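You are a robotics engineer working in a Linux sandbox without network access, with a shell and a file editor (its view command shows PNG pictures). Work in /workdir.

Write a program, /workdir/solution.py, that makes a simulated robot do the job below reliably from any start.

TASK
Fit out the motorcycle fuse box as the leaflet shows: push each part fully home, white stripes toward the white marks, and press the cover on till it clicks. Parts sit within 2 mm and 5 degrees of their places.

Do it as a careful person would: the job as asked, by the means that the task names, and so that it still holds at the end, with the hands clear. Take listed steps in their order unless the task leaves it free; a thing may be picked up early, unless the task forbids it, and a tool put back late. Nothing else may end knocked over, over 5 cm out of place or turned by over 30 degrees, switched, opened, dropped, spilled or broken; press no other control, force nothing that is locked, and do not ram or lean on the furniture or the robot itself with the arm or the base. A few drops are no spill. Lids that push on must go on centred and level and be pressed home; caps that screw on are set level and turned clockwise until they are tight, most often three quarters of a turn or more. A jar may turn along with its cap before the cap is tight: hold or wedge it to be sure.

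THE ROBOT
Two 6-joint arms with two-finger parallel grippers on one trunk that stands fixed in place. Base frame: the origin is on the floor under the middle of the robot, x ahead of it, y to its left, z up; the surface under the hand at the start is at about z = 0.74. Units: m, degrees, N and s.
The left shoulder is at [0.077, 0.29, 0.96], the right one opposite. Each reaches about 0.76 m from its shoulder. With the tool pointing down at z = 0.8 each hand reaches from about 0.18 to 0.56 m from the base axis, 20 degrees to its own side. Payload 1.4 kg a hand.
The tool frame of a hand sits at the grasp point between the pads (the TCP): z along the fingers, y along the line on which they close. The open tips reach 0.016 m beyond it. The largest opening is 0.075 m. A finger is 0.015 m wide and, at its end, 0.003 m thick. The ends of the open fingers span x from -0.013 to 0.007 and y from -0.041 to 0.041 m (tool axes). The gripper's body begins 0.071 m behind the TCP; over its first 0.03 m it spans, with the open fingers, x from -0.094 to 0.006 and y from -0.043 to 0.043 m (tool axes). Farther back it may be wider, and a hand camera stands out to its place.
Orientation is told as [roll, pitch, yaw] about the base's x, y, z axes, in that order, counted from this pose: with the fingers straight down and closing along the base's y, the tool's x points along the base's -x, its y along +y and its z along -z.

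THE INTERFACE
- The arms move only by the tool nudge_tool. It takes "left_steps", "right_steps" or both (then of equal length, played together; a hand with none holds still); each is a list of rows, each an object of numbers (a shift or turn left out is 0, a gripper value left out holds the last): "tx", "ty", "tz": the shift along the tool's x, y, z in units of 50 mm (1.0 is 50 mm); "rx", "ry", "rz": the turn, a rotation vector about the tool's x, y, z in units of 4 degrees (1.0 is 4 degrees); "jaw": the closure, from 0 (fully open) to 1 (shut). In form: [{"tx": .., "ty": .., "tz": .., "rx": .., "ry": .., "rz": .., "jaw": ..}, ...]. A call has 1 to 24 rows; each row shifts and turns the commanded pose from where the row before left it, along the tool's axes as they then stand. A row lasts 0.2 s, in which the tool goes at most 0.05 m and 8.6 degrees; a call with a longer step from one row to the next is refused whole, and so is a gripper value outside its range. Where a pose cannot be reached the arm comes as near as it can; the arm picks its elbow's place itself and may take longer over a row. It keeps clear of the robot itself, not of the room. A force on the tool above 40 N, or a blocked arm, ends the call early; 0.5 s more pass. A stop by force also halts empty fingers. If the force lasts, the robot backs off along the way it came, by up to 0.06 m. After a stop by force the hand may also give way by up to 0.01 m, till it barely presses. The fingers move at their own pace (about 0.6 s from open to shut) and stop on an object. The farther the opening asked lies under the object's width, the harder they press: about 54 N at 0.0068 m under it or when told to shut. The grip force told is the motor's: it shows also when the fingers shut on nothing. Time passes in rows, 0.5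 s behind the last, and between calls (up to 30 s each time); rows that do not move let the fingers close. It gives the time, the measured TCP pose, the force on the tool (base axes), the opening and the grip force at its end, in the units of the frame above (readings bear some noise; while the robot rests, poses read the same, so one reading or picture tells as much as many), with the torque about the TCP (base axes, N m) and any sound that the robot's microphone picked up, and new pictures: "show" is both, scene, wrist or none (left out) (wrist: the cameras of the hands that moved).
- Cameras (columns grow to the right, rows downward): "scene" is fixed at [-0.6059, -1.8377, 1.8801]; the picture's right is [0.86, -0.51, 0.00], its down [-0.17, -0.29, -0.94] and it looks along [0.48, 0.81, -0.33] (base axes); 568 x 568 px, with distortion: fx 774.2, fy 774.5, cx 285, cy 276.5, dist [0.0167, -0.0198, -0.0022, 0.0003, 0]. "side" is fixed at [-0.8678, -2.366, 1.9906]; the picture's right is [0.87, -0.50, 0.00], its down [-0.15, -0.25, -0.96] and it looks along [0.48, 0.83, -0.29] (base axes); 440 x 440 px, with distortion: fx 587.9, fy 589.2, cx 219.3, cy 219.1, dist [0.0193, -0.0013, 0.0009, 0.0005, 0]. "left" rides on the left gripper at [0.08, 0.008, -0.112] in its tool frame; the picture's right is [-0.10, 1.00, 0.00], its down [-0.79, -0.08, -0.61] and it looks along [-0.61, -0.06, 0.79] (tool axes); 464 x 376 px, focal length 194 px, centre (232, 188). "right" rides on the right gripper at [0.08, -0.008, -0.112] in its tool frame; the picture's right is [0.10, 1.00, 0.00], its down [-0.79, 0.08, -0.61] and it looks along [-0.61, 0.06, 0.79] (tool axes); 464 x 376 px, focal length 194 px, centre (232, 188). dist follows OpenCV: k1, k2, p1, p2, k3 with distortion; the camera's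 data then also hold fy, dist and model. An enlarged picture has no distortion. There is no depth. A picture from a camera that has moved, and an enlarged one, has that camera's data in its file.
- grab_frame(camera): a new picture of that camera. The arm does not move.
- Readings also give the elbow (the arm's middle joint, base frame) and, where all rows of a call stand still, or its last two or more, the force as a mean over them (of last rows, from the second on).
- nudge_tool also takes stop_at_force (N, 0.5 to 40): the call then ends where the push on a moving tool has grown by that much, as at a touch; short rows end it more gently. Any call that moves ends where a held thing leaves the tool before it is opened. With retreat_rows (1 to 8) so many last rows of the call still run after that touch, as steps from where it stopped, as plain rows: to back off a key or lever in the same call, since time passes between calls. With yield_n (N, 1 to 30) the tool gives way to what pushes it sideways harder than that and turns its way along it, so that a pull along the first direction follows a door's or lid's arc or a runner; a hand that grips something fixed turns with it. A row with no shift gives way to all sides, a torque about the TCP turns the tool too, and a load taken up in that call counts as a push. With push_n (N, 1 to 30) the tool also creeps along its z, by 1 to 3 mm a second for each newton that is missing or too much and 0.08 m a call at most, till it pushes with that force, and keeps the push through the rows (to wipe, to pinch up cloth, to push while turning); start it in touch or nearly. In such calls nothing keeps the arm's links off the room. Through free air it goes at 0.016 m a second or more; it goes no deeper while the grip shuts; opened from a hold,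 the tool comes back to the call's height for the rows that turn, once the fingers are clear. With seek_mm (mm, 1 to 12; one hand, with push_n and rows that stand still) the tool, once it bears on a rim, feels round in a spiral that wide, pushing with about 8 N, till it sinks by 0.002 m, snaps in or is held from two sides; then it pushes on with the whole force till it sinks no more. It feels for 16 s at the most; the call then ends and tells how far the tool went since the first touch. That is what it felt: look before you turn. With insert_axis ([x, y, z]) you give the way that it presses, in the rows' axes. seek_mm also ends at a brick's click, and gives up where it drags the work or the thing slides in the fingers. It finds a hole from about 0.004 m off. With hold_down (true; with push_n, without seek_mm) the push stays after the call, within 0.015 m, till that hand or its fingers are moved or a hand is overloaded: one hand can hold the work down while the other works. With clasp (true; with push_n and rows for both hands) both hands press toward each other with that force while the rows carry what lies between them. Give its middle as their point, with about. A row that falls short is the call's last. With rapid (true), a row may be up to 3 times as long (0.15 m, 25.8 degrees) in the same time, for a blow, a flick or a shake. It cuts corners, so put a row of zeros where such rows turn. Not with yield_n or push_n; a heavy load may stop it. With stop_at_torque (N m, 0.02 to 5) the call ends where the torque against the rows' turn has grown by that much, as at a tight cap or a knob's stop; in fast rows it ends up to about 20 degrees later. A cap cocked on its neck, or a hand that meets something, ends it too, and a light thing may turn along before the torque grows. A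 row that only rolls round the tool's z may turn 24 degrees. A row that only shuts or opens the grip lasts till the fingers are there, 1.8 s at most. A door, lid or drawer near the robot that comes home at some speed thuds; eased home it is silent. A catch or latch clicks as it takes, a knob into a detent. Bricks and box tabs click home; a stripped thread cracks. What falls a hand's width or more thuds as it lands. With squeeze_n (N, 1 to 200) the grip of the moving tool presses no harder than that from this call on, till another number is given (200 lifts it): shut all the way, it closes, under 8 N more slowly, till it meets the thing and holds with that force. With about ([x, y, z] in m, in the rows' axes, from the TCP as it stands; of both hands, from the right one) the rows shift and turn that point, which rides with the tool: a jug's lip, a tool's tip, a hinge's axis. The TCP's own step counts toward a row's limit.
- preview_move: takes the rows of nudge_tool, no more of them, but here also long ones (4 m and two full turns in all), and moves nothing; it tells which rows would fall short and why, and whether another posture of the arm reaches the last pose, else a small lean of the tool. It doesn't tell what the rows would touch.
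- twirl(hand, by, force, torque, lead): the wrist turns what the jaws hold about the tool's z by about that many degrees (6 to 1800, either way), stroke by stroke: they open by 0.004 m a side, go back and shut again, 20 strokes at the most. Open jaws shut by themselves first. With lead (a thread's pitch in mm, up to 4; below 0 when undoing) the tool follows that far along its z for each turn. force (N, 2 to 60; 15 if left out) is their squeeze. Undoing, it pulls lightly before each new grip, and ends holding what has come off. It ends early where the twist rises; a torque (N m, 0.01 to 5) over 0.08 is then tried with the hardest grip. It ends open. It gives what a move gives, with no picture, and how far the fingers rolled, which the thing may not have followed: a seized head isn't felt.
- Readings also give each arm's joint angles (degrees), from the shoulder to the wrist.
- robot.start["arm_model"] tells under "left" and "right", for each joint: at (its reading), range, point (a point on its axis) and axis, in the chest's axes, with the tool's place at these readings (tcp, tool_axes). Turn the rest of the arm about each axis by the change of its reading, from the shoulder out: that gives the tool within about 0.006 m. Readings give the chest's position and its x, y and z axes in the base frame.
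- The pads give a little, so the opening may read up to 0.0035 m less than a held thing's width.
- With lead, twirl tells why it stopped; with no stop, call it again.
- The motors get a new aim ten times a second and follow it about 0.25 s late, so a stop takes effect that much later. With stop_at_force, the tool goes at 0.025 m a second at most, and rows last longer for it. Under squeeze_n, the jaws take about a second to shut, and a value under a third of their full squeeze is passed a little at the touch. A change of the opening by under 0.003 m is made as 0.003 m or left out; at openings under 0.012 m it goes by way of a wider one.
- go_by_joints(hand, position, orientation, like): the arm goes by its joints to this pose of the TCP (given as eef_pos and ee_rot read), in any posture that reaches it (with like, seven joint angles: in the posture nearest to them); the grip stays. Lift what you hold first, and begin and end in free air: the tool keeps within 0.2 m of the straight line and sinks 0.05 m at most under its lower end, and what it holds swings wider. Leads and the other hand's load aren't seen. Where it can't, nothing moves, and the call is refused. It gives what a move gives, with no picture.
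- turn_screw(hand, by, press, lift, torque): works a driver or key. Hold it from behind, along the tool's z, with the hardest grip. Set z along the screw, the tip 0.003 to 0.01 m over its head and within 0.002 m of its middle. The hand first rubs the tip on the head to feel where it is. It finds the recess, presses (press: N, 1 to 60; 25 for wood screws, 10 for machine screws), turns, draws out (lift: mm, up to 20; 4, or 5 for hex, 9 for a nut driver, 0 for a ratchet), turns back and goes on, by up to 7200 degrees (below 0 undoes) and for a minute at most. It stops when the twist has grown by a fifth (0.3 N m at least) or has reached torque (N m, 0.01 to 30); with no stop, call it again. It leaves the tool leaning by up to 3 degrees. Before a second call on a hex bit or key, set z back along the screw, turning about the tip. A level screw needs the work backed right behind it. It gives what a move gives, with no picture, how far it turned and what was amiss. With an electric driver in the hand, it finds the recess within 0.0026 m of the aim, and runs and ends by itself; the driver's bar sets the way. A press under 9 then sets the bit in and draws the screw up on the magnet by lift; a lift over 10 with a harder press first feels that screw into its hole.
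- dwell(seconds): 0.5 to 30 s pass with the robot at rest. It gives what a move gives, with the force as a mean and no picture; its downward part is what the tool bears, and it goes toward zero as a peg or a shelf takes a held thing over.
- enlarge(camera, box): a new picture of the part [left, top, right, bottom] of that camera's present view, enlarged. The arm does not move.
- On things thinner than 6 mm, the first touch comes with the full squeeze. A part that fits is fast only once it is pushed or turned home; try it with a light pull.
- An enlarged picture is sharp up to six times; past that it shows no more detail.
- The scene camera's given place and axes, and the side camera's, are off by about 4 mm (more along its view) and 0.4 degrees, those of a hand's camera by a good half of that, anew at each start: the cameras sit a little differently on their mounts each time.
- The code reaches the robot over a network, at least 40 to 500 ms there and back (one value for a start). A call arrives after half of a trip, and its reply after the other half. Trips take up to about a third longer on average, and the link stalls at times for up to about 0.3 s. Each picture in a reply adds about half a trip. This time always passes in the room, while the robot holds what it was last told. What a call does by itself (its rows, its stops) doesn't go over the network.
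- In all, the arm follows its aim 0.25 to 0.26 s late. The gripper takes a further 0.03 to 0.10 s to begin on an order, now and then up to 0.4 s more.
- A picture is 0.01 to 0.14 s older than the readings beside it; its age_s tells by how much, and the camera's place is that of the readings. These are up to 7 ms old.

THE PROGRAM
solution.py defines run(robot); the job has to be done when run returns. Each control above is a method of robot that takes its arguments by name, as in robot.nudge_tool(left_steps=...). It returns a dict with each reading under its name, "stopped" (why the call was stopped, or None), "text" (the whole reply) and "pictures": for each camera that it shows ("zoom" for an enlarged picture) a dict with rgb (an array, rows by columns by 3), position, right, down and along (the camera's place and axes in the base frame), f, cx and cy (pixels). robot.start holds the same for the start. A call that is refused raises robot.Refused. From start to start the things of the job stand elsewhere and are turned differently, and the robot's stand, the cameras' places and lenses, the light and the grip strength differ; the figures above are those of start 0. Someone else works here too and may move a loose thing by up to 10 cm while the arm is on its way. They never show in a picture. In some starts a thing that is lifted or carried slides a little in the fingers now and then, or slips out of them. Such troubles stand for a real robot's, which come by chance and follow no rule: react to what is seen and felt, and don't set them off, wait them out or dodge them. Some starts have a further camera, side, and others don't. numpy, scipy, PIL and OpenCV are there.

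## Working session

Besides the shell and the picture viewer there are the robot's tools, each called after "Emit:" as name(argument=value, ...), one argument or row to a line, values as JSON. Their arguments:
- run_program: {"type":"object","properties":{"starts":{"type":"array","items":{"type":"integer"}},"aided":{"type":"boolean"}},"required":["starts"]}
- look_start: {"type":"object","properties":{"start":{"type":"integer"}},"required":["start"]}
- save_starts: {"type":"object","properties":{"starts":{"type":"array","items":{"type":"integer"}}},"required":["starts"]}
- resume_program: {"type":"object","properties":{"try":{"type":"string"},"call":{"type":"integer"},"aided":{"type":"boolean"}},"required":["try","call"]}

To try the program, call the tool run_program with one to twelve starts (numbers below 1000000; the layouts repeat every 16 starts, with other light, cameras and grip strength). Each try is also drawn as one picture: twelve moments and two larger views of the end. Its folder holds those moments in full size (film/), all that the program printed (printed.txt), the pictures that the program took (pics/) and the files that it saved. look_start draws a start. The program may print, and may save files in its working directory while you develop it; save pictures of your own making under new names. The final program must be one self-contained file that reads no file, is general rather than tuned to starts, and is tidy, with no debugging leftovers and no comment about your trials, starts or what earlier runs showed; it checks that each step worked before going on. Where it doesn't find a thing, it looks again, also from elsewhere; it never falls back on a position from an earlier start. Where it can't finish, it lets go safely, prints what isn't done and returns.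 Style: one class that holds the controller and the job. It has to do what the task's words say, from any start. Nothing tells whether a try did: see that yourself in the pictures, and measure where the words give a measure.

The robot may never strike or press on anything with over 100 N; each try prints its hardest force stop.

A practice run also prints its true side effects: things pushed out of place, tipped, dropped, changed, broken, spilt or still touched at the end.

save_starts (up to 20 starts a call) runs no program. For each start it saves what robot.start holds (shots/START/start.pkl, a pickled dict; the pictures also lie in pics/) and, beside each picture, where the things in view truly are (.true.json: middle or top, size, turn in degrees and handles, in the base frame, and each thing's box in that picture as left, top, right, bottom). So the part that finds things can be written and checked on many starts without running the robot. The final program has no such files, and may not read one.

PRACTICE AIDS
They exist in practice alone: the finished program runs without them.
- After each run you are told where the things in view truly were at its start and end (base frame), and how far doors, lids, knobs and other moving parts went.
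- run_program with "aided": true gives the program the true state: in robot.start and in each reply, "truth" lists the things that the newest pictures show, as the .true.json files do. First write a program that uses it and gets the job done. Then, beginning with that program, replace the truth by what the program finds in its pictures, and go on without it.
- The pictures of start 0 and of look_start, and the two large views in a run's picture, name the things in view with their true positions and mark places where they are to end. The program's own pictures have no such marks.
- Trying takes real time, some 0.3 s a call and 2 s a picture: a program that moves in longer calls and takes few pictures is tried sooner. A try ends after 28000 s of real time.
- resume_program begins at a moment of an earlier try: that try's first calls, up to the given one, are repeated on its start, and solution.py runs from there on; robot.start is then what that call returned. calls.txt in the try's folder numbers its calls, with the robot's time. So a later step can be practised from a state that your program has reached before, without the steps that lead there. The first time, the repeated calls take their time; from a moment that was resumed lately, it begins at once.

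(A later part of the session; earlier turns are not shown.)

Emit:
run_program(
  starts=[140,141,142,143,144,145,146,147,148,149,150,151],
)

```text
start 140: the program ran to its end; ended at 2162 s after 1372 calls; force stops 0; side effects: none; picture: runs/039_start140/film.png
truly, at the start (base frame, m): red blade fuse middle [0.39, 0.21, 0.742], turned -137.0 degrees; green blade fuse middle [0.677, 0.136, 0.742], turned -23.0 degrees; blue blade fuse middle [0.423, 0.038, 0.742], turned 47.0 degrees; orange blade fuse middle [0.323, 0.273, 0.742], turned -141.0 degrees; yellow blade fuse middle [0.368, 0.004, 0.742], turned -89.0 degrees; purple blade fuse middle [0.651, 0.085, 0.742], turned 82.0 degrees; black relay middle [0.704, -0.309, 0.754], turned -179.0 degrees; black relay middle [0.404, -0.154, 0.754], turned -38.0 degrees; black relay middle [0.41, -0.289, 0.754], turned -155.0 degrees; flasher can middle [0.489, 0.051, 0.758], turned 77.0 degrees; ignition module middle [0.647, -0.481, 0.752], turned -46.0 degrees; brown diode middle [0.604, 0.079, 0.746], turned -138.0 degrees; clear fuse cover middle [0.314, -0.128, 0.752], turned 87.0 degrees; fuse holder middle [0.535, 0.21, 0.748], turned -90.0 degrees; relay holder middle [0.545, -0.35, 0.748], turned -90.0 degrees
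truly, at the end (base frame, m): red blade fuse middle [0.51, -0.005, 0.777], turned 90.0 degrees; green blade fuse middle [0.51, -0.031, 0.777], turned 90.0 degrees; blue blade fuse middle [0.51, -0.057, 0.777], turned 90.0 degrees; orange blade fuse middle [0.51, -0.083, 0.777], turned -90.0 degrees; yellow blade fuse middle [0.51, -0.109, 0.777], turned -90.0 degrees; purple blade fuse middle [0.51, -0.135, 0.777], turned -90.0 degrees; black relay middle [0.562, -0.095, 0.783], turned -90.0 degrees; black relay middle [0.562, 0.005, 0.782], turned -91.0 degrees; black relay middle [0.562, -0.046, 0.783], turned -91.0 degrees; flasher can middle [0.562, -0.145, 0.787], turned -90.0 degrees; ignition module middle [0.614, -0.03, 0.79], turned -90.0 degrees; brown diode middle [0.614, -0.12, 0.779], turned -90.0 degrees; clear fuse cover middle [0.51, -0.07, 0.779], turned 90.0 degrees; relay holder middle [0.545, -0.35, 0.748], turned -90.0 degrees; fuse holder middle [0.535, 0.21, 0.748], turned -90.0 degrees
ignition module: the part is not where it was
cover: the arm fell short
cover: the arm fell short
All parts are home and the cover is on.

start 141: the program ran to its end; ended at 2066 s after 1261 calls; force stops 0; side effects: none; picture: runs/039_start141/film.png
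truly, at the start (base frame, m): red blade fuse middle [0.355, 0.164, 0.742], turned 51.0 degrees; green blade fuse middle [0.357, 0.286, 0.742], turned -112.0 degrees; blue blade fuse middle [0.492, 0.196, 0.742], turned 143.0 degrees; orange blade fuse middle [0.333, 0.077, 0.742], turned 79.0 degrees; yellow blade fuse middle [0.41, 0.168, 0.742], turned 104.0 degrees; black relay middle [0.385, -0.06, 0.754], turned -78.0 degrees; black relay middle [0.764, -0.064, 0.754], turned 29.0 degrees; black relay middle [0.479, -0.404, 0.754], turned -23.0 degrees; flasher can middle [0.585, 0.21, 0.755], turned -134.0 degrees; ignition module middle [0.616, -0.432, 0.752], turned 49.0 degrees; brown diode middle [0.412, 0.074, 0.746], turned 29.0 degrees; clear fuse cover middle [0.304, -0.169, 0.752], turned 70.0 degrees; fuse holder middle [0.535, 0.31, 0.748], turned -90.0 degrees; relay holder middle [0.545, -0.25, 0.748], turned -90.0 degrees
truly, at the end (base frame, m): red blade fuse middle [0.51, 0.095, 0.777], turned 90.0 degrees; green blade fuse middle [0.51, 0.069, 0.777], turned -90.0 degrees; blue blade fuse middle [0.51, 0.043, 0.777], turned -90.0 degrees; orange blade fuse middle [0.51, 0.017, 0.777], turned 90.0 degrees; yellow blade fuse middle [0.51, -0.009, 0.777], turned 90.0 degrees; purple blade fuse middle [0.51, -0.035, 0.777], turned 90.0 degrees; black relay middle [0.562, 0.105, 0.782], turned -90.0 degrees; black relay middle [0.562, 0.055, 0.782], turned -90.0 degrees; black relay middle [0.562, 0.005, 0.782], turned -90.0 degrees; flasher can middle [0.562, -0.045, 0.787], turned -90.0 degrees; ignition module middle [0.614, 0.07, 0.79], turned -90.0 degrees; brown diode middle [0.614, -0.02, 0.779], turned -90.0 degrees; clear fuse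 cover middle [0.51, 0.03, 0.779], turned 90.0 degrees; fuse holder middle [0.535, 0.31, 0.748], turned -90.0 degrees; relay holder middle [0.545, -0.25, 0.748], turned -90.0 degrees
All parts are home and the cover is on.

start 142: the program ran to its end; ended at 2267 s after 1454 calls; force stops 1, the hardest at 40 N; side effects: none; picture: runs/039_start142/film.png
truly, at the start (base frame, m): red blade fuse middle [0.66, 0.265, 0.742], turned 164.0 degrees; green blade fuse middle [0.447, 0.199, 0.742], turned -169.0 degrees; blue blade fuse middle [0.593, 0.183, 0.742], turned -72.0 degrees; orange blade fuse middle [0.366, 0.114, 0.742], turned 54.0 degrees; yellow blade fuse middle [0.4, 0.194, 0.742], turned 100.0 degrees; purple blade fuse middle [0.546, 0.184, 0.742], turned -149.0 degrees; black relay middle [0.67, -0.011, 0.754], turned -73.0 degrees; black relay middle [0.391, 0.005, 0.754], turned -10.0 degrees; black relay middle [0.66, -0.163, 0.754], turned 28.0 degrees; flasher can middle [0.327, 0.26, 0.755], turned 26.0 degrees; ignition module middle [0.451, -0.399, 0.752], turned 67.0 degrees; brown diode middle [0.404, 0.054, 0.746], turned -124.0 degrees; clear fuse cover middle [0.353, -0.228, 0.752], turned 81.0 degrees; fuse holder middle [0.535, 0.31, 0.748], turned -90.0 degrees; relay holder middle [0.545, -0.25, 0.748], turned -90.0 degrees
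truly, at the end (base frame, m): red blade fuse middle [0.51, 0.095, 0.777], turned -90.0 degrees; green blade fuse middle [0.51, 0.069, 0.777], turned 90.0 degrees; blue blade fuse middle [0.51, 0.043, 0.777], turned 90.0 degrees; orange blade fuse middle [0.51, 0.017, 0.777], turned -90.0 degrees; yellow blade fuse middle [0.51, -0.009, 0.777], turned 90.0 degrees; purple blade fuse middle [0.51, -0.035, 0.777], turned -90.0 degrees; black relay middle [0.562, 0.105, 0.782], turned -90.0 degrees; black relay middle [0.562, 0.055, 0.782], turned -90.0 degrees; black relay middle [0.562, 0.005, 0.783], turned -90.0 degrees; flasher can middle [0.562, -0.045, 0.786], turned -90.0 degrees; ignition module middle [0.614, 0.07, 0.79], turned -90.0 degrees; brown diode middle [0.614, -0.02, 0.779], turned 90.0 degrees; clear fuse cover middle [0.51, 0.03, 0.779], turned 90.0 degrees; fuse holder middle [0.535, 0.31, 0.748], turned -90.0 degrees; relay holder middle [0.545, -0.25, 0.748], turned -90.0 degrees
start relay: the part is not where it was
red fuse: the fingers came up against something
red fuse: the fingers came up against something
red fuse: the fingers came up against something
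All parts are home and the cover is on.

start 143: the program ran to its end; ended at 2293 s after 1317 calls; force stops 2, the hardest at 40 N; side effects: none; picture: runs/039_start143/film.png
truly, at the start (base frame, m): red blade fuse middle [0.479, 0.109, 0.742], turned 77.0 degrees; green blade fuse middle [0.549, 0.401, 0.742], turned -120.0 degrees; blue blade fuse middle [0.695, 0.181, 0.742], turned 138.0 degrees; orange blade fuse middle [0.628, 0.15, 0.742], turned -136.0 degrees; yellow blade fuse middle [0.471, 0.26, 0.742], turned 7.0 degrees; purple blade fuse middle [0.482, 0.067, 0.742], turned 11.0 degrees; black relay middle [0.435, -0.116, 0.754], turned 176.0 degrees; black relay middle [0.743, -0.382, 0.754], turned -160.0 degrees; black relay middle [0.756, -0.317, 0.754], turned 168.0 degrees; flasher can middle [0.361, 0.144, 0.755], turned -162.0 degrees; ignition module middle [0.715, -0.227, 0.752], turned 8.0 degrees; brown diode middle [0.336, 0.265, 0.746], turned 13.0 degrees; clear fuse cover middle [0.385, -0.014, 0.752], turned 24.0 degrees; fuse holder middle [0.585, 0.26, 0.748], turned -90.0 degrees
truly, at the end (base frame, m): red blade fuse middle [0.56, 0.045, 0.777], turned -90.0 degrees; green blade fuse middle [0.56, 0.019, 0.777], turned 90.0 degrees; blue blade fuse middle [0.56, -0.007, 0.777], turned 90.0 degrees; orange blade fuse middle [0.56, -0.033, 0.777], turned 90.0 degrees; yellow blade fuse middle [0.56, -0.059, 0.777], turned -90.0 degrees; purple blade fuse middle [0.56, -0.085, 0.777], turned 90.0 degrees; black relay middle [0.612, 0.055, 0.782], turned -90.0 degrees; black relay middle [0.612, 0.005, 0.782], turned -90.0 degrees; black relay middle [0.612, -0.045, 0.783], turned -89.0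 degrees; flasher can middle [0.612, -0.095, 0.786], turned -89.0 degrees; ignition module middle [0.664, 0.021, 0.791], turned -91.0 degrees; brown diode middle [0.664, -0.07, 0.779], turned -90.0 degrees; clear fuse cover middle [0.56, -0.02, 0.779], turned 90.0 degrees; relay holder middle [0.595, -0.3, 0.748], turned -90.0 degrees; fuse holder middle [0.585, 0.26, 0.748], turned -90.0 degrees
blue fuse: the part is not where it was
flasher: it lies turned in the fingers
flasher: it lies turned in the fingers
green fuse: out of reach
All parts are home and the cover is on.

start 144: the program ran to its end; ended at 1874 s after 1265 calls; force stops 1, the hardest at 40 N; side effects: none; picture: runs/039_start144/film.png
truly, at the start (base frame, m): red blade fuse middle [0.584, 0.049, 0.742], turned 146.0 degrees; green blade fuse middle [0.474, 0.023, 0.742], turned 66.0 degrees; orange blade fuse middle [0.366, 0.062, 0.742], turned 164.0 degrees; purple blade fuse middle [0.664, -0.16, 0.742], turned -157.0 degrees; black relay middle [0.346, -0.029, 0.754], turned 33.0 degrees; black relay middle [0.414, -0.271, 0.754], turned -54.0 degrees; black relay middle [0.406, -0.381, 0.754], turned 33.0 degrees; flasher can middle [0.519, 0.324, 0.755], turned -34.0 degrees; ignition module middle [0.421, -0.491, 0.752], turned -148.0 degrees; brown diode middle [0.414, 0.222, 0.746], turned 95.0 degrees; clear fuse cover middle [0.35, -0.137, 0.752], turned -13.0 degrees; fuse holder middle [0.535, 0.16, 0.748], turned -90.0 degrees; relay holder middle [0.545, -0.4, 0.748], turned -90.0 degrees
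truly, at the end (base frame, m): red blade fuse middle [0.51, -0.055, 0.777], turned 90.0 degrees; green blade fuse middle [0.51, -0.081, 0.777], turned -90.0 degrees; blue blade fuse middle [0.51, -0.107, 0.777], turned 90.0 degrees; orange blade fuse middle [0.51, -0.133, 0.777], turned -90.0 degrees; yellow blade fuse middle [0.51, -0.159, 0.777], turned 90.0 degrees; purple blade fuse middle [0.51, -0.185, 0.777], turned 90.0 degrees; black relay middle [0.562, -0.145, 0.782], turned -90.0 degrees; black relay middle [0.562, -0.045, 0.782], turned -91.0 degrees; black relay middle [0.562, -0.095, 0.783], turned -91.0 degrees; flasher can middle [0.562, -0.195, 0.786], turned -90.0 degrees; ignition module middle [0.614, -0.08, 0.79], turned -90.0 degrees; brown diode middle [0.614, -0.17, 0.779], turned -90.0 degrees; clear fuse cover middle [0.51, -0.12, 0.779], turned -90.0 degrees; relay holder middle [0.545, -0.4, 0.748], turned -90.0 degrees
purple fuse: the part is not where it was
orange fuse: the fingers came up against something
cover: the arm fell short
All parts are home and the cover is on.

start 145: the program ran to its end; ended at 2759 s after 1433 calls; force stops 1, the hardest at 40 N; side effects: none; picture: runs/039_start145/film.png
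truly, at the start (base frame, m): red blade fuse middle [0.494, 0.194, 0.742], turned -45.0 degrees; green blade fuse middle [0.436, 0.206, 0.742], turned 146.0 degrees; blue blade fuse middle [0.435, 0.034, 0.742], turned -157.0 degrees; orange blade fuse middle [0.393, 0.008, 0.742], turned -108.0 degrees; yellow blade fuse middle [0.326, 0.086, 0.742], turned -91.0 degrees; purple blade fuse middle [0.588, 0.494, 0.742], turned -82.0 degrees; black relay middle [0.686, -0.206, 0.754], turned 66.0 degrees; black relay middle [0.689, 0.013, 0.754], turned -58.0 degrees; black relay middle [0.376, -0.327, 0.754], turned -136.0 degrees; flasher can middle [0.32, 0.161, 0.755], turned -173.0 degrees; ignition module middle [0.59, -0.25, 0.772], turned -90.0 degrees; brown diode middle [0.38, 0.358, 0.746], turned -161.0 degrees; clear fuse cover middle [0.356, -0.097, 0.752], turned -126.0 degrees; relay holder middle [0.545, -0.25, 0.748], turned -90.0 degrees; fuse holder middle [0.535, 0.31, 0.748], turned -90.0 degrees
truly, at the end (base frame, m): red blade fuse middle [0.51, 0.095, 0.777], turned 90.0 degrees; green blade fuse middle [0.51, 0.069, 0.777], turned 90.0 degrees; blue blade fuse middle [0.51, 0.043, 0.777], turned -90.0 degrees; orange blade fuse middle [0.51, 0.017, 0.777], turned -90.0 degrees; yellow blade fuse middle [0.51, -0.009, 0.777], turned 90.0 degrees; purple blade fuse middle [0.51, -0.035, 0.777], turned 90.0 degrees; black relay middle [0.562, 0.105, 0.782], turned -90.0 degrees; black relay middle [0.562, 0.055, 0.782], turned -91.0 degrees; black relay middle [0.562, 0.005, 0.782], turned -90.0 degrees; flasher can middle [0.562, -0.045, 0.786], turned -90.0 degrees; ignition module middle [0.614, 0.07, 0.791], turned -90.0 degrees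; brown diode middle [0.614, -0.02, 0.779], turned -89.0 degrees; clear fuse cover middle [0.51, 0.03, 0.779], turned -90.0 degrees; fuse holder middle [0.535, 0.31, 0.748], turned -90.0 degrees; relay holder middle [0.545, -0.251, 0.748], turned -90.0 degrees
ignition module: it does not go down
diode: stopped in row 4 (left hand): the held thing left the tool; the comman
All parts are home and the cover is on.

start 146: the program ran to its end; ended at 2193 s after 1551 calls; force stops 1, the hardest at 42 N; side effects: none; picture: runs/039_start146/film.png
truly, at the start (base frame, m): red blade fuse middle [0.442, 0.268, 0.742], turned -10.0 degrees; green blade fuse middle [0.408, 0.051, 0.742], turned -174.0 degrees; blue blade fuse middle [0.465, 0.16, 0.742], turned 180.0 degrees; orange blade fuse middle [0.638, 0.343, 0.742], turned -160.0 degrees; purple blade fuse middle [0.458, -0.159, 0.742], turned 179.0 degrees; black relay middle [0.488, -0.462, 0.754], turned -63.0 degrees; black relay middle [0.566, -0.23, 0.754], turned 162.0 degrees; black relay middle [0.492, -0.522, 0.754], turned 133.0 degrees; flasher can middle [0.358, 0.14, 0.755], turned -78.0 degrees; ignition module middle [0.737, -0.292, 0.752], turned -22.0 degrees; brown diode middle [0.464, 0.211, 0.746], turned -116.0 degrees; clear fuse cover middle [0.384, -0.153, 0.752], turned 93.0 degrees; relay holder middle [0.595, -0.35, 0.748], turned -90.0 degrees
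truly, at the end (base frame, m): red blade fuse middle [0.56, -0.005, 0.777], turned 90.0 degrees; green blade fuse middle [0.56, -0.031, 0.777], turned -90.0 degrees; blue blade fuse middle [0.56, -0.057, 0.777], turned 90.0 degrees; orange blade fuse middle [0.56, -0.083, 0.777], turned -90.0 degrees; yellow blade fuse middle [0.56, -0.109, 0.777], turned -90.0 degrees; purple blade fuse middle [0.56, -0.135, 0.777], turned 90.0 degrees; black relay middle [0.612, -0.045, 0.783], turned -90.0 degrees; black relay middle [0.612, 0.005, 0.783], turned -89.0 degrees; black relay middle [0.612, -0.095, 0.782], turned -90.0 degrees; flasher can middle [0.612, -0.145, 0.786], turned -89.0 degrees; ignition module middle [0.665, -0.03, 0.791], turned -90.0 degrees; brown diode middle [0.664, -0.12, 0.779], turned -90.0 degrees; clear fuse cover middle [0.56, -0.07, 0.779], turned -90.0 degrees; relay holder middle [0.595, -0.35, 0.748], turned -90.0 degrees
lights relay: it does not go down
orange fuse: stopped in row 5 (left hand): the held thing left the tool; the comman
cover: stopped in row 8 (right hand): the held thing left the tool; the comma
All parts are home and the cover is on.

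start 147: the program ran to its end; ended at 2924 s after 1913 calls; force stops 0; side effects: none; picture: runs/039_start147/film.png
truly, at the start (base frame, m): green blade fuse middle [0.582, 0.05, 0.742], turned -175.0 degrees; blue blade fuse middle [0.538, 0.041, 0.742], turned 165.0 degrees; orange blade fuse middle [0.401, -0.084, 0.742], turned -102.0 degrees; yellow blade fuse middle [0.456, 0.078, 0.742], turned -3.0 degrees; purple blade fuse middle [0.691, 0.037, 0.742], turned -101.0 degrees; black relay middle [0.426, -0.208, 0.754], turned 127.0 degrees; black relay middle [0.44, -0.442, 0.754], turned 75.0 degrees; black relay middle [0.621, -0.549, 0.754], turned 157.0 degrees; flasher can middle [0.357, 0.235, 0.755], turned -94.0 degrees; ignition module middle [0.44, -0.299, 0.752], turned 96.0 degrees; brown diode middle [0.481, 0.257, 0.746], turned -145.0 degrees; clear fuse cover middle [0.339, -0.114, 0.752], turned -95.0 degrees; fuse holder middle [0.585, 0.16, 0.748], turned -90.0 degrees; relay holder middle [0.595, -0.4, 0.748], turned -90.0 degrees
truly, at the end (base frame, m): red blade fuse middle [0.56, -0.055, 0.777], turned -90.0 degrees; green blade fuse middle [0.56, -0.081, 0.777], turned 90.0 degrees; blue blade fuse middle [0.56, -0.107, 0.777], turned -90.0 degrees; orange blade fuse middle [0.56, -0.133, 0.777], turned -90.0 degrees; yellow blade fuse middle [0.56, -0.159, 0.777], turned 90.0 degrees; purple blade fuse middle [0.56, -0.185, 0.777], turned 90.0 degrees; black relay middle [0.612, -0.045, 0.782], turned -91.0 degrees; black relay middle [0.612, -0.095, 0.782], turned -90.0 degrees; black relay middle [0.612, -0.145, 0.782], turned -90.0 degrees; flasher can middle [0.612, -0.195, 0.786], turned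 -90.0 degrees; ignition module middle [0.663, -0.08, 0.791], turned -90.0 degrees; brown diode middle [0.664, -0.17, 0.779], turned -90.0 degrees; clear fuse cover middle [0.56, -0.12, 0.779], turned 90.0 degrees; relay holder middle [0.595, -0.4, 0.748], turned -90.0 degrees
red fuse: it is out of reach
diode: the fingers missed the part
diode: the fingers missed the part
diode: it lies turned in the fingers
diode: the fingers missed the part
diode: the fingers missed the part
diode: the fingers missed the part
red fuse: the fingers missed the part
red fuse: the fingers missed the part
red fuse: there is no free way
green fuse: the arm fell short
orange fuse: the fingers missed the part
All parts are home and the cover is on.

start 148: the program ran to its end; ended at 3737 s after 2137 calls; force stops 0; side effects: none; picture: runs/039_start148/film.png
truly, at the start (base frame, m): red blade fuse middle [0.37, 0.115, 0.742], turned 129.0 degrees; green blade fuse middle [0.472, -0.02, 0.742], turned -48.0 degrees; orange blade fuse middle [0.383, 0.0, 0.742], turned -147.0 degrees; yellow blade fuse middle [0.532, 0.103, 0.742], turned 157.0 degrees; purple blade fuse middle [0.708, 0.065, 0.742], turned 69.0 degrees; black relay middle [0.425, -0.303, 0.754], turned 0.0 degrees; black relay middle [0.573, -0.207, 0.756], turned -90.0 degrees; black relay middle [0.464, -0.368, 0.754], turned 149.0 degrees; flasher can middle [0.706, 0.151, 0.755], turned -179.0 degrees; ignition module middle [0.674, -0.249, 0.759], turned -27.0 degrees; brown diode middle [0.456, 0.329, 0.746], turned 162.0 degrees; clear fuse cover middle [0.438, -0.148, 0.752], turned 68.0 degrees; fuse holder middle [0.585, 0.21, 0.748], turned -90.0 degrees; relay holder middle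 [0.595, -0.35, 0.748], turned -90.0 degrees
truly, at the end (base frame, m): red blade fuse middle [0.56, -0.005, 0.777], turned -90.0 degrees; green blade fuse middle [0.56, -0.031, 0.777], turned 90.0 degrees; blue blade fuse middle [0.56, -0.057, 0.777], turned 90.0 degrees; orange blade fuse middle [0.56, -0.083, 0.777], turned -90.0 degrees; yellow blade fuse middle [0.56, -0.109, 0.777], turned 90.0 degrees; purple blade fuse middle [0.56, -0.135, 0.777], turned 90.0 degrees; black relay middle [0.612, -0.095, 0.783], turned -90.0 degrees; black relay middle [0.612, 0.004, 0.783], turned -91.0 degrees; black relay middle [0.612, -0.046, 0.783], turned -89.0 degrees; flasher can middle [0.612, -0.145, 0.786], turned -90.0 degrees; ignition module middle [0.664, -0.031, 0.791], turned -90.0 degrees; brown diode middle [0.664, -0.12, 0.779], turned -91.0 degrees; clear fuse cover middle [0.56, -0.07, 0.779], turned 90.0 degrees; relay holder middle [0.595, -0.35, 0.748], turned -90.0 degrees
ignition module: the fingers missed the part
ignition module: the fingers missed the part
flasher: it lies turned in the fingers
yellow fuse: out of reach
cover: it does not go home
cover: it does not go home
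cover: it does not go home
cover: it does not go home
All parts are home and the cover is on.

start 149: the program ran to its end; ended at 2615 s after 1567 calls; force stops 2, the hardest at 41 N; side effects: none; picture: runs/039_start149/film.png
truly, at the start (base frame, m): red blade fuse middle [0.648, 0.074, 0.742], turned 139.0 degrees; green blade fuse middle [0.423, -0.144, 0.742], turned 58.0 degrees; blue blade fuse middle [0.661, 0.141, 0.742], turned 106.0 degrees; orange blade fuse middle [0.364, -0.112, 0.742], turned -145.0 degrees; yellow blade fuse middle [0.485, -0.014, 0.742], turned -122.0 degrees; purple blade fuse middle [0.245, -0.032, 0.742], turned 147.0 degrees; black relay middle [0.401, -0.365, 0.754], turned 49.0 degrees; black relay middle [0.435, -0.429, 0.754], turned -84.0 degrees; black relay middle [0.375, -0.215, 0.754], turned 156.0 degrees; flasher can middle [0.496, 0.255, 0.755], turned 137.0 degrees; ignition module middle [0.314, -0.303, 0.752], turned -101.0 degrees; brown diode middle [0.543, 0.011, 0.746], turned -134.0 degrees; clear fuse cover middle [0.362, -0.015, 0.752], turned -4.0 degrees; fuse holder middle [0.535, 0.11, 0.748], turned -90.0 degrees; relay holder middle [0.545, -0.45, 0.748], turned -90.0 degrees
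truly, at the end (base frame, m): red blade fuse middle [0.51, -0.105, 0.777], turned 90.0 degrees; green blade fuse middle [0.51, -0.131, 0.777], turned 90.0 degrees; blue blade fuse middle [0.51, -0.157, 0.777], turned 90.0 degrees; orange blade fuse middle [0.51, -0.183, 0.777], turned -90.0 degrees; yellow blade fuse middle [0.51, -0.209, 0.777], turned -90.0 degrees; purple blade fuse middle [0.51, -0.235, 0.777], turned -90.0 degrees; black relay middle [0.562, -0.145, 0.782], turned -90.0 degrees; black relay middle [0.562, -0.195, 0.782], turned -90.0 degrees; black relay middle [0.562, -0.095, 0.782], turned -90.0 degrees; flasher can middle [0.562, -0.245, 0.786], turned -90.0 degrees; ignition module middle [0.614, -0.13, 0.79], turned -90.0 degrees; brown diode middle [0.614, -0.22, 0.779], turned -90.0 degrees; clear fuse cover middle [0.51, -0.17, 0.779], turned -90.0 degrees; relay holder middle [0.545, -0.45, 0.748], turned -90.0 degrees
blue fuse: the part is not where it was
yellow fuse: it does not go down
All parts are home and the cover is on.

start 150: the program ran to its end; ended at 2399 s after 1639 calls; force stops 5, the hardest at 47 N; side effects: none; picture: runs/039_start150/film.png
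truly, at the start (base frame, m): red blade fuse middle [0.368, 0.273, 0.742], turned 74.0 degrees; green blade fuse middle [0.418, 0.151, 0.742], turned -67.0 degrees; blue blade fuse middle [0.417, 0.037, 0.742], turned 89.0 degrees; orange blade fuse middle [0.656, 0.168, 0.742], turned 66.0 degrees; yellow blade fuse middle [0.487, 0.313, 0.742], turned 163.0 degrees; purple blade fuse middle [0.641, 0.1, 0.742], turned 51.0 degrees; black relay middle [0.372, -0.279, 0.754], turned -150.0 degrees; black relay middle [0.727, -0.275, 0.754], turned -38.0 degrees; black relay middle [0.493, -0.234, 0.754], turned -65.0 degrees; flasher can middle [0.695, 0.07, 0.755], turned 86.0 degrees; ignition module middle [0.541, -0.215, 0.754], turned 112.0 degrees; brown diode middle [0.527, 0.098, 0.746], turned -169.0 degrees; clear fuse cover middle [0.322, -0.076, 0.752], turned 43.0 degrees; fuse holder middle [0.535, 0.21, 0.748], turned -90.0 degrees; relay holder middle [0.545, -0.35, 0.748], turned -90.0 degrees
truly, at the end (base frame, m): red blade fuse middle [0.51, -0.005, 0.777], turned -90.0 degrees; green blade fuse middle [0.51, -0.031, 0.777], turned 90.0 degrees; blue blade fuse middle [0.51, -0.057, 0.777], turned -90.0 degrees; orange blade fuse middle [0.51, -0.083, 0.777], turned -90.0 degrees; yellow blade fuse middle [0.51, -0.109, 0.777], turned -90.0 degrees; purple blade fuse middle [0.51, -0.135, 0.777], turned 90.0 degrees; black relay middle [0.562, -0.045, 0.783], turned -91.0 degrees; black relay middle [0.562, -0.095, 0.782], turned -90.0 degrees; black relay middle [0.562, 0.005, 0.782], turned -91.0 degrees; flasher can middle [0.562, -0.145, 0.786], turned -90.0 degrees; ignition module middle [0.614, -0.03, 0.791], turned -90.0 degrees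; brown diode middle [0.614, -0.12, 0.779], turned -91.0 degrees; clear fuse cover middle [0.51, -0.07, 0.779], turned -90.0 degrees; relay holder middle [0.545, -0.35, 0.748], turned -90.0 degrees; fuse holder middle [0.535, 0.21, 0.748], turned -90.0 degrees
ignition module: it does not go down
ignition module: stopped in row 4 (left hand): the force on the tool passed its limit a
ignition module: stopped in row 7 (right hand): the force on the tool passed its limit 
flasher: it does not go down
All parts are home and the cover is on.

start 151: the program ran to its end; ended at 4760 s after 2706 calls; force stops 0; side effects: none; picture: runs/039_start151/film.png
truly, at the start (base frame, m): red blade fuse middle [0.551, 0.096, 0.742], turned -38.0 degrees; green blade fuse middle [0.623, 0.107, 0.742], turned -33.0 degrees; blue blade fuse middle [0.485, 0.319, 0.742], turned -52.0 degrees; orange blade fuse middle [0.36, 0.194, 0.742], turned 46.0 degrees; yellow blade fuse middle [0.518, 0.133, 0.742], turned 118.0 degrees; purple blade fuse middle [0.691, 0.062, 0.742], turned 97.0 degrees; black relay middle [0.329, -0.209, 0.754], turned 33.0 degrees; black relay middle [0.682, -0.103, 0.754], turned 122.0 degrees; black relay middle [0.69, -0.3, 0.754], turned -45.0 degrees; flasher can middle [0.302, 0.261, 0.755], turned -141.0 degrees; ignition module middle [0.38, -0.353, 0.752], turned -168.0 degrees; brown diode middle [0.484, 0.078, 0.746], turned 55.0 degrees; clear fuse cover middle [0.382, -0.046, 0.752], turned 108.0 degrees; fuse holder middle [0.535, 0.21, 0.748], turned -90.0 degrees; relay holder middle [0.545, -0.35, 0.748], turned -90.0 degrees
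truly, at the end (base frame, m): red blade fuse middle [0.51, -0.005, 0.777], turned -90.0 degrees; green blade fuse middle [0.51, -0.031, 0.777], turned 90.0 degrees; blue blade fuse middle [0.51, -0.057, 0.777], turned -90.0 degrees; orange blade fuse middle [0.51, -0.083, 0.777], turned -90.0 degrees; yellow blade fuse middle [0.51, -0.109, 0.778], turned 90.0 degrees; purple blade fuse middle [0.51, -0.135, 0.777], turned -90.0 degrees; black relay middle [0.562, 0.005, 0.782], turned -90.0 degrees; black relay middle [0.562, -0.045, 0.782], turned -90.0 degrees; black relay middle [0.562, -0.095, 0.782], turned -90.0 degrees; flasher can middle [0.562, -0.145, 0.786], turned -90.0 degrees; ignition module middle [0.614, -0.03, 0.791], turned -90.0 degrees; brown diode middle [0.614, -0.12, 0.779], turned -90.0 degrees; clear fuse cover middle [0.51, -0.07, 0.779], turned -90.0 degrees; relay holder middle [0.545, -0.35, 0.748], turned -90.0 degrees; fuse holder middle [0.535, 0.21, 0.748], turned -90.0 degrees
orange fuse: stopped in row 3 (right hand): the held thing left the tool; the comma
orange fuse: it was not found
orange fuse: it was not found
orange fuse: it was not found
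orange fuse: it was not found
orange fuse: it was not found
orange fuse: it was not found
orange fuse: it was not found
orange fuse: it was not found
orange fuse: it was not found
orange fuse: it was not found
orange fuse: it was not found
orange fuse: it was not found
All parts are home and the cover is on.
```

```bash
cd /workdir && grep -c "push not allowed" runs/039_*/trace.txt | tr '\n' ' '; echo; grep -n "^>\|^!!\|^##" runs/039_start148/trace.txt | awk '/cover t=/{f=1} f' | cut -c1-150 | head -70
```

```text
runs/039_start140/trace.txt:0 runs/039_start141/trace.txt:0 runs/039_start142/trace.txt:0 runs/039_start143/trace.txt:0 runs/039_start144/trace.txt:0 runs/039_start145/trace.txt:0 runs/039_start146/trace.txt:0 runs/039_start147/trace.txt:0 runs/039_start148/trace.txt:0 runs/039_start149/trace.txt:1 runs/039_start150/trace.txt:0 runs/039_start151/trace.txt:0 
620:## call 1297 cover t=2283 cpu=307
621:> pick_up @1299 cover right c[-1 0 0] z[0 -0.2 -1] a287 p[ 0  5 16] 1.9 [451 -164 747]
628:> put_aside @1313 right
629:> lay_down @1313 right [360 0 750]
631:> pick_up @1327 cover right c[-1 0 0] z[0 -0.2 -1] a288 p[ 0  5 16] 1.9 [359 -4 748]
638:> put_aside @1344 right
639:> lay_down @1344 right [360 0 750]
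642:> pick_up @1359 cover right c[1 0 0] z[0 0.2 -1] a288 p[ 0 -5 16] 1.9 [378 -31 746]
649:> put_aside @1371 right
650:> lay_down @1371 right [360 0 750]
652:> pick_up @1383 cover right c[1 0 0] z[0 0.2 -1] a287 p[ 0 -5 16] 1.9 [393 -22 751]
659:> put_aside @1395 right
660:> lay_down @1395 right [360 0 750]
662:> pick_up @1409 cover right c[1 0 0] z[0 0.2 -1] a287 p[ 0 -5 16] 1.9 [360 2 748]
669:> put_aside @1424 right
670:> lay_down @1424 right [360 0 750]
672:> pick_up @1437 cover right c[-1 0 0] z[0 -0.2 -1] a287 p[ 0  5 16] 1.9 [357 -2 747]
679:> put_aside @1449 right
680:> lay_down @1449 right [360 0 750]
681:!! TROUBLE @1456 cover it does not go home fit
683:> pick_up @1466 cover right c[-1 0 0] z[0 -0.2 -1] a288 p[ 0  5 16] 1.9 [358 -3 747]
690:> put_aside @1479 right
691:> lay_down @1479 right [360 0 750]
693:> pick_up @1493 cover right c[1 0 0] z[0 0.2 -1] a288 p[ 0 -5 16] 1.9 [361 -3 748]
700:> put_aside @1508 right
701:> lay_down @1508 right [360 0 750]
703:> pick_up @1522 cover right c[-1 0 0] z[0 -0.2 -1] a287 p[ 0  5 16] 1.9 [360 -1 748]
710:> put_aside @1538 right
711:> lay_down @1538 right [360 0 750]
713:> pick_up @1553 cover right c[-1 0 0] z[0 -0.2 -1] a287 p[ 0  5 16] 1.9 [359 -3 746]
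720:> put_aside @1570 right
721:> lay_down @1570 right [360 0 750]
723:> pick_up @1584 cover right c[1 0 0] z[0 0.2 -1] a287 p[ 0 -5 16] 1.9 [361 -3 748]
730:> put_aside @1603 right
731:> lay_down @1603 right [360 0 750]
733:> pick_up @1615 cover right c[1 0 0] z[0 0.2 -1] a288 p[ 0 -5 16] 1.9 [362 0 747]
740:> put_aside @1627 right
741:> lay_down @1627 right [360 0 750]
742:!! TROUBLE @1634 cover it does not go home fit
744:> pick_up @1645 cover right c[-1 0 0] z[0 -0.2 -1] a288 p[ 0  5 16] 1.9 [359 -4 746]
751:> put_aside @1663 right
752:> lay_down @1663 right [360 0 750]
754:> pick_up @1677 cover right c[1 0 0] z[0 0.2 -1] a287 p[ 0 -5 16] 1.9 [359 -1 748]
761:> put_aside @1692 right
762:> lay_down @1692 right [360 0 750]
768:> pick_up @1727 cover right c[1 0 0] z[0 0.2 -1] a287 p[ 0 -5 16] 1.9 [376 -10 744]
775:> put_aside @1739 right
776:> lay_down @1739 right [360 0 750]
779:> pick_up @1757 cover right c[1 0 0] z[0 0.2 -1] a288 p[ 0 -5 16] 1.9 [345 13 744]
786:> put_aside @1770 right
787:> lay_down @1770 right [360 0 750]
789:> pick_up @1782 cover right c[-1 0 0] z[0 -0.2 -1] a287 p[ 0  5 16] 1.9 [359 -4 748]
796:> put_aside @1795 right
797:> lay_down @1795 right [360 0 750]
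802:> pick_up @1825 cover right c[-1 0 0] z[0 -0.2 -1] a287 p[ 0  5 16] 1.9 [361 -4 748]
809:> put_aside @1838 right
810:> lay_down @1838 right [360 0 750]
811:!! TROUBLE @1844 cover it does not go home fit
813:> pick_up @1852 cover right c[-1 0 0] z[0 -0.2 -1] a220 p[ 0 72 16] 2.6 [360 -2 753]
820:> put_aside @1864 right
821:> lay_down @1864 right [360 30 750]
823:> pick_up @1880 cover right c[1 0 0] z[0 0.2 -1] a287 p[ 0 -5 16] 1.9 [359 24 748]
830:> put_aside @1896 right
831:> lay_down @1896 right [360 0 750]
833:> pick_up @1911 cover right c[1 0 0] z[0 0.2 -1] a288 p[ 0 -5 16] 1.9 [361 -1 748]
840:> put_aside @1927 right
841:> lay_down @1927 right [360 0 750]
843:> pick_up @1940 cover right c[-1 0 0] z[0 -0.2 -1] a288 p[ 0  5 16] 1.9 [360 3 747]
850:> put_aside @1953 right
851:> lay_down @1953 right [360 0 750]
```

```bash
cd /workdir && grep -n "^>\|^!!\|^##" runs/039_start151/trace.txt | awk '/orange fuse t=/{f=1} f' | cut -c1-170 | head -60; cat src/j_survey.py
```

```text
441:## call 890 orange fuse t=1567 cpu=173
442:> pick_up @895 orange fuse left c[1 0 0] z[0 1 0] a25 p[  0 -15   3] 3.4 [367 195 741]
449:> hand_over @911 left c[1 0 0] z[0 1 0] a17 p[  0 -16   3] -> c[0 1 0] z[0.2 0 -1] a78 p[-2  0 21] 2.6
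458:> insert @937 right c[0 1 -0.1] z[0.3 -0.1 -1] a9 p[-4  1 27] 4.6 [27 58 -31 52 -10 27]
468:!! TROUBLE @953 orange fuse stopped in row 3 (right hand): the held thing left the tool; the commanded pose is now the measured one fit/carry_on/insert/enter/aim_over
475:!! TROUBLE @1074 orange fuse it was not found fit/fetch/find
481:!! TROUBLE @1197 orange fuse it was not found fit/fetch/find
487:!! TROUBLE @1320 orange fuse it was not found fit/fetch/find
491:!! TROUBLE @1428 orange fuse it was not found fit/fetch/find
495:!! TROUBLE @1537 orange fuse it was not found fit/fetch/find
508:!! TROUBLE @1672 orange fuse it was not found fit/fetch/find
517:!! TROUBLE @1798 orange fuse it was not found fit/fetch/find
524:!! TROUBLE @1910 orange fuse it was not found fit/fetch/find
531:!! TROUBLE @2027 orange fuse it was not found fit/fetch/find
532:## call 2029 yellow fuse t=3580 cpu=326
533:> pick_up @2034 yellow fuse left c[1 0 0] z[0 -1 0.1] a23 p[ 0 14 11] 1.9 [522 134 742]
539:> lay_down @2048 left [362 92 743]
540:> pick_up @2058 yellow fuse left c[-1 0 0] z[0 -1 0] a31 p[ 0 14  1] 3.0 [362 92 743]
546:> hand_over @2071 left c[-1 0 0] z[0 -1 0] a32 p[ 0 14  1] -> c[0 1 0] z[0.2 0 -1] a78 p[-2  0 21] 2.4
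555:> insert @2092 right c[0 1 0] z[0.2 0 -1] a11 p[-4 -1 26] 4.0 [23 56 -27 51 -7 24]
577:> seat yellow fuse HOME ['heard: snap']
578:> touch_down @2121 right yellow fuse [23 59 -35 56 0 3]
590:> seat yellow fuse HOME []
591:## call 2141 purple fuse t=3774 cpu=338
592:> pick_up @2144 purple fuse left c[1 0 0] z[0 1 0] a25 p[  0 -15   3] 3.3 [309 -60 741]
599:> hand_over @2160 left c[1 0 0] z[0 1 0] a33 p[  0 -14   2] -> c[0 1 0] z[0.2 0 -1] a78 p[-2  0 21] 2.5
608:> insert @2179 right c[0 1 0] z[0.2 0 -1] a72 p[-2  1 22] 0.6 [20 54 -24 49 -5 22]
636:> seat purple fuse HOME ['heard: snap']
637:## call 2222 orange fuse t=3904 cpu=345
643:!! TROUBLE @2337 orange fuse it was not found fit/fetch/find
649:!! TROUBLE @2456 orange fuse it was not found fit/fetch/find
657:!! TROUBLE @2576 orange fuse it was not found fit/fetch/find
663:> pick_up @2618 orange fuse right c[0 1 0] z[0.2 0 -1] a79 p[-2  0 21] 1.2 [514 -88 779]
670:> insert @2630 right c[0 1 0] z[0.2 0 -1] a107 p[-2  0 19] 0.5 [25 59 -31 51 -4 25]
694:> seat orange fuse HOME ['heard: snap']
695:## call 2663 cover t=4679 cpu=409
696:> pick_up @2666 cover right c[1 0 0] z[0 0 -1] a265 p[ 0 -2 16] 0.9 [385 -48 747]
703:> insert @2677 right c[1 0 0] z[0 0 -1] a337 p[ 1 -1 13] 1.1 [22 65 -42 71 0 113]
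721:> seat cover HOME ['heard: snap']
722:## end t=4760 cpu=418

    # ------------------------------------------------------------ finding the loose things

    def overlook(self, point, distances, earlier=()):
        """Takes a camera to where it sees a point from above, and from another side than the earlier views."""
        hand = self.hands[int(point[1] < 0)]
        self.park(self.other(hand))
        poses = self.viewpoints(hand, point, distances)
        eyes = (poses @ hand.eye)[:, :3, 3]
        ways = unit(eyes - point)
        merit = (np.minimum(ways[:, 2], 0.92) - 0.2 * self.strain(hand, poses) - np.linalg.norm(eyes - point, axis=1)
                 - 0.05 * np.abs(self.links_for(hand, poses) - hand.links).max(axis=1))
        for view in earlier:
            merit += np.minimum(np.linalg.norm(ways - unit(view.camera[:3, 3] - point), axis=1), 0.7)
        things = self.things(*self.hands) + self.furniture
        clear = (poses[k] for k in np.argsort(-merit)[:300] if poses[k, 2, 3] > TABLE + 0.09
                 and not hidden_by(things, eyes[k], np.array([point + 0.02 * unit(eyes[k] - point)]))[0])
        return hand if self.go_to_first(hand, clear, 0.075) else None

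    def on_table(self, points, box_too=False):
        """Which points lie over the working part of the table, before the leaflet."""
        x, y = np.moveaxis(apply(inverse(self.box.pose), points)[..., :2], -1, 0)
        behind, aside = np.moveaxis(apply(inverse(self.leaflet.pose), points)[..., :2], -1, 0)
        return ((points[..., 0] > 0.22) & (np.abs(y) < 0.55) & (x < 0.29) & ((behind < 0) | (np.abs(aside) > 0.21))
                & (box_too | (np.abs(x) > 0.085) | (np.abs(y) > 0.105)))

    def loose(self):
        """The things that lie about on the table, the large ones first."""
        things = [thing for thing in self.holders + self.parts if not thing.home and not self.holder_of(thing)]
        return sorted(things, key=lambda thing: (thing.kind == "flasher", -thing.shape.radius))

    def forget(self, thing):
        if self.place_of(thing) is not None:
            thing.last_seen = np.r_[apply(self.place_of(thing), thing.middle)[:2], TABLE]
        thing.pose = None

    def leads(self, view, thing):
        """Places where a view shows the thing's paint, in a patch wide enough, that no known thing explains."""
        grey = thing.paint in GREYS
        known = [other for other in self.holders + self.parts if grey or other.paint == thing.paint]
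        known = [other for other in known + [self.leaflet] + [self.box] * grey if other is not thing]
        covers = [(other.shape, other.pose) for other in known if other.pose is not None]
        covered = silhouettes(view, covers + view.hands + self.furniture[2:]).astype(np.uint8)
        shown = painted(view, thing.paint) & (cv2.dilate(covered, np.ones((3, 3))) == 0)
        sizes, step = np.sort(np.ptp(thing.body, axis=0)), 1.5 * MM
        ground = np.stack(np.broadcast_arrays(np.arange(0.2, 0.86, step)[:, None], np.arange(-0.68, 0.62, step),
                                              TABLE + 0.7 * sizes[0]), axis=-1)
        pixels, depths = project(view, ground)
        shown = sample(shown.astype(np.float32), pixels / 2 - 0.25) * (inside(view, pixels) & (abs(depths - 0.28) < 0.23))
        window = int(min(0.7 * sizes[1], 0.06) / step)
        count, labels = cv2.connectedComponents(np.uint8(cv2.blur(shown, (window, window)) > (0.72 if grey else 0.5)))
        patches = sorted((ground[labels == k] for k in range(1, count)), key=len, reverse=True)
        points = [patch.mean(axis=0) for patch in patches if len(patch) < 3 * sizes[1] * sizes[2] / step ** 2]
        return [point for point in points if self.on_table(point, not grey)]

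    def guesses(self, thing, view, point, at_rest):
        """Poses in which a thing would show at a point: lying on what is there, or else turned any way."""
        pixel, levels = project(view, point)[0], [0]
        for under, level in [(self.box, 22), (self.box, SOCKET_TOP)] + [(holder, 16) for holder in self.holders]:
            if under.pose is not None and under is not thing:
                local = apply(inverse(under.pose), at_height(view, pixel, TABLE + (level + 10) * MM))
                levels += [level] * bool((np.abs(local[:2]) < under.shape.corners[:, :2].max(axis=0)).all())
        if at_rest:
            yaws = np.arange(0, 360, 30 if thing.kind == "flasher" else 15) * DEG
            ups = resting_axes(thing) + [EZ] * (thing.kind in ("diode", *KEYED))
            rests = [(resting(thing, up, yaw), level) for up in ups for yaw in yaws for level in levels]
            rests += [(pose(turn(yaw * EZ)), level) for yaw in yaws for level in levels[1:]]
        else:
            rests = [(pose(rotation, -(thing.shape.corners @ rotation[2]).min() * EZ), levels[-1] / 2)
                     for rotation in TURNS[:900]]
        middles = [apply(rest, thing.middle) for rest, _ in rests]
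        return [shifted(rest, at_height(view, pixel, TABLE + level * MM + middle[2]) - middle)
                for (rest, level), middle in zip(rests, middles)]

    def search(self, thing, view, point):
        """Unlike fits of a thing that shows near a point, the best first."""
        points = [lead for lead in self.leads(view, thing) if np.linalg.norm(lead - point) < 0.6 * thing.shape.radius + 0.012]
        point, fits = (points or [point])[0], []
        reach = (0.25 * thing.shape.radius + 7 * MM) * view.f / np.linalg.norm(point - view.camera[:3, 3])
        for at_rest in (True, False):
            prior = belief((8, 8, 3), 15 if thing.kind == "flasher" else (3, 3, 10)) if at_rest else belief(10, 15)
            if thing.shape.radius > 0.05:
                prior = belief((8, 8, 0.4), (0.2, 0.2, 10))
            found = sorted((slide_search(thing.shape, place, view, reach, 4)
                            for place in self.guesses(thing, view, point, at_rest)), key=lambda f: -f[0])
            fits += [fit_edges(thing.shape, place, [view], prior, reaches=(12, 8, 6, 4, 3, 2, 2), spacing=4)
                     for _, place in found[:12 if at_rest else 24]]
            fits.append(best_roll(thing, max(fits, key=evidence), view, prior))
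            fits.sort(key=evidence, reverse=True)
            if fits[0].support > (0.55 if thing.kind == "flasher" else 0.72) or not points or thing.paint in ("slate", "clear"):
                break
        return [fit for k, fit in enumerate(fits) if not any(alike(thing, fit.pose, other.pose) for other in fits[:k])]

    def examine(self, thing, point):
        """Looks at a thing from near by, and from other sides till it is plain how it lies. Tells if it was there."""
        views, rivals, large = [], [], thing.shape.radius > 0.05
        for _ in range(3):
            hand = self.overlook(point, (0.27, 0.33) if large else (0.19, 0.24), views)
            if not hand:
                break
            view = self.look(hand, point, 0.4 if large and not views else 2 * thing.shape.radius + 0.07)
            view.blockers = self.things(thing)
            views.append(view)
            if rivals:
                fits = [(total, self.refit(thing, fit.pose, view, belief(2, 3), 5 * MM)) for total, fit in rivals[:4]]
            else:
                fits = [(0, fit) for fit in self.search(thing, view, point)]
            fits = sorted(((total + evidence(fit), fit) for total, fit in fits), key=lambda f: -f[0])
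            total, best = fits[0]
            if (best.count > 45 and best.support > LEAST_SUPPORT.get(thing.paint, 0.64) and shows_paint(view, thing, best.pose)
                    and apply(best.pose, thing.shape.corners)[:, 2].min() > TABLE - 7 * MM):
                rivals, point = fits, apply(best.pose, thing.middle)
                if len(fits) == 1 or total - fits[1][0] > 4 + 0.03 * best.count:
                    break
            elif not rivals and not any(np.linalg.norm(lead - point) < 0.06 for lead in self.leads(view, thing)):
                break
        if rivals:
            thing.pose = rivals[0][1].pose
        return bool(rivals)

    def review(self, view, refuted):
        """Checks the loose things that a wide view should show, and follows up its leads to missing ones."""
        for thing in self.loose():
            if thing.pose is not None:
                view.blockers = self.things(thing, *self.hands) + view.hands
                middle = apply(thing.pose, thing.middle)
                pixel, depth = project(view, middle)
                if 0 < depth < 0.4 and inside(view, pixel, 12) and not hidden_by(view.blockers, view.camera[:3, 3], middle[None])[0]:
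                    fit = self.refit(thing, thing.pose, view, belief(2, 2), 6 * MM)
                    if fit.support < 0.4 and not self.examine(thing, middle):
                        self.forget(thing)
        for thing in self.loose():
            for point in self.leads(view, thing)[:3] if thing.pose is None else ():
                if not any(kind == thing.kind + thing.paint and np.linalg.norm(point - place) < 0.02 for kind, place in refuted):
                    if self.examine(thing, point):
                        break
                    refuted.append((thing.kind + thing.paint, point))

    def survey(self, near, wanted=None):
        """Looks over the table patch by patch, from a point outward, till one thing or all of them are found."""
        cells = np.array(list(itertools.product(np.arange(0.25, 0.84, 0.025), np.arange(-0.6, 0.55, 0.025), [TABLE + 5 * MM])))
        cells = cells[self.on_table(cells)]
        distances, refuted = np.linalg.norm(cells[:, None] - cells, axis=2), []
        unseen = 1 / (1 + (np.linalg.norm(cells - near, axis=1) / (0.06 if wanted else 0.3)) ** 2)
        point = near
        for _ in range(24):
            unseen[np.linalg.norm(cells - point, axis=1) < 0.04] = 0
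            hand = self.overlook(point, (0.27, 0.33), self.glances[-2:] if wanted and wanted.pose is None else ())
            if hand:
                view = self.look(hand, point, 0.38)
                pixels, depths = project(view, cells)
                hidden = hidden_by(self.things(), view.camera[:3, 3], cells)
                unseen[inside(view, pixels, 16) & (depths < 0.45) & ~hidden] = 0
                self.glances.append(Record(camera=view.camera))
                self.review(view, refuted)
            if not unseen.any() or all(thing.pose is not None for thing in ([wanted] if wanted else self.loose())):
                return
            point = cells[(np.exp(-(distances / 0.1) ** 2) @ unseen * (unseen > 0)).argmax()]
```

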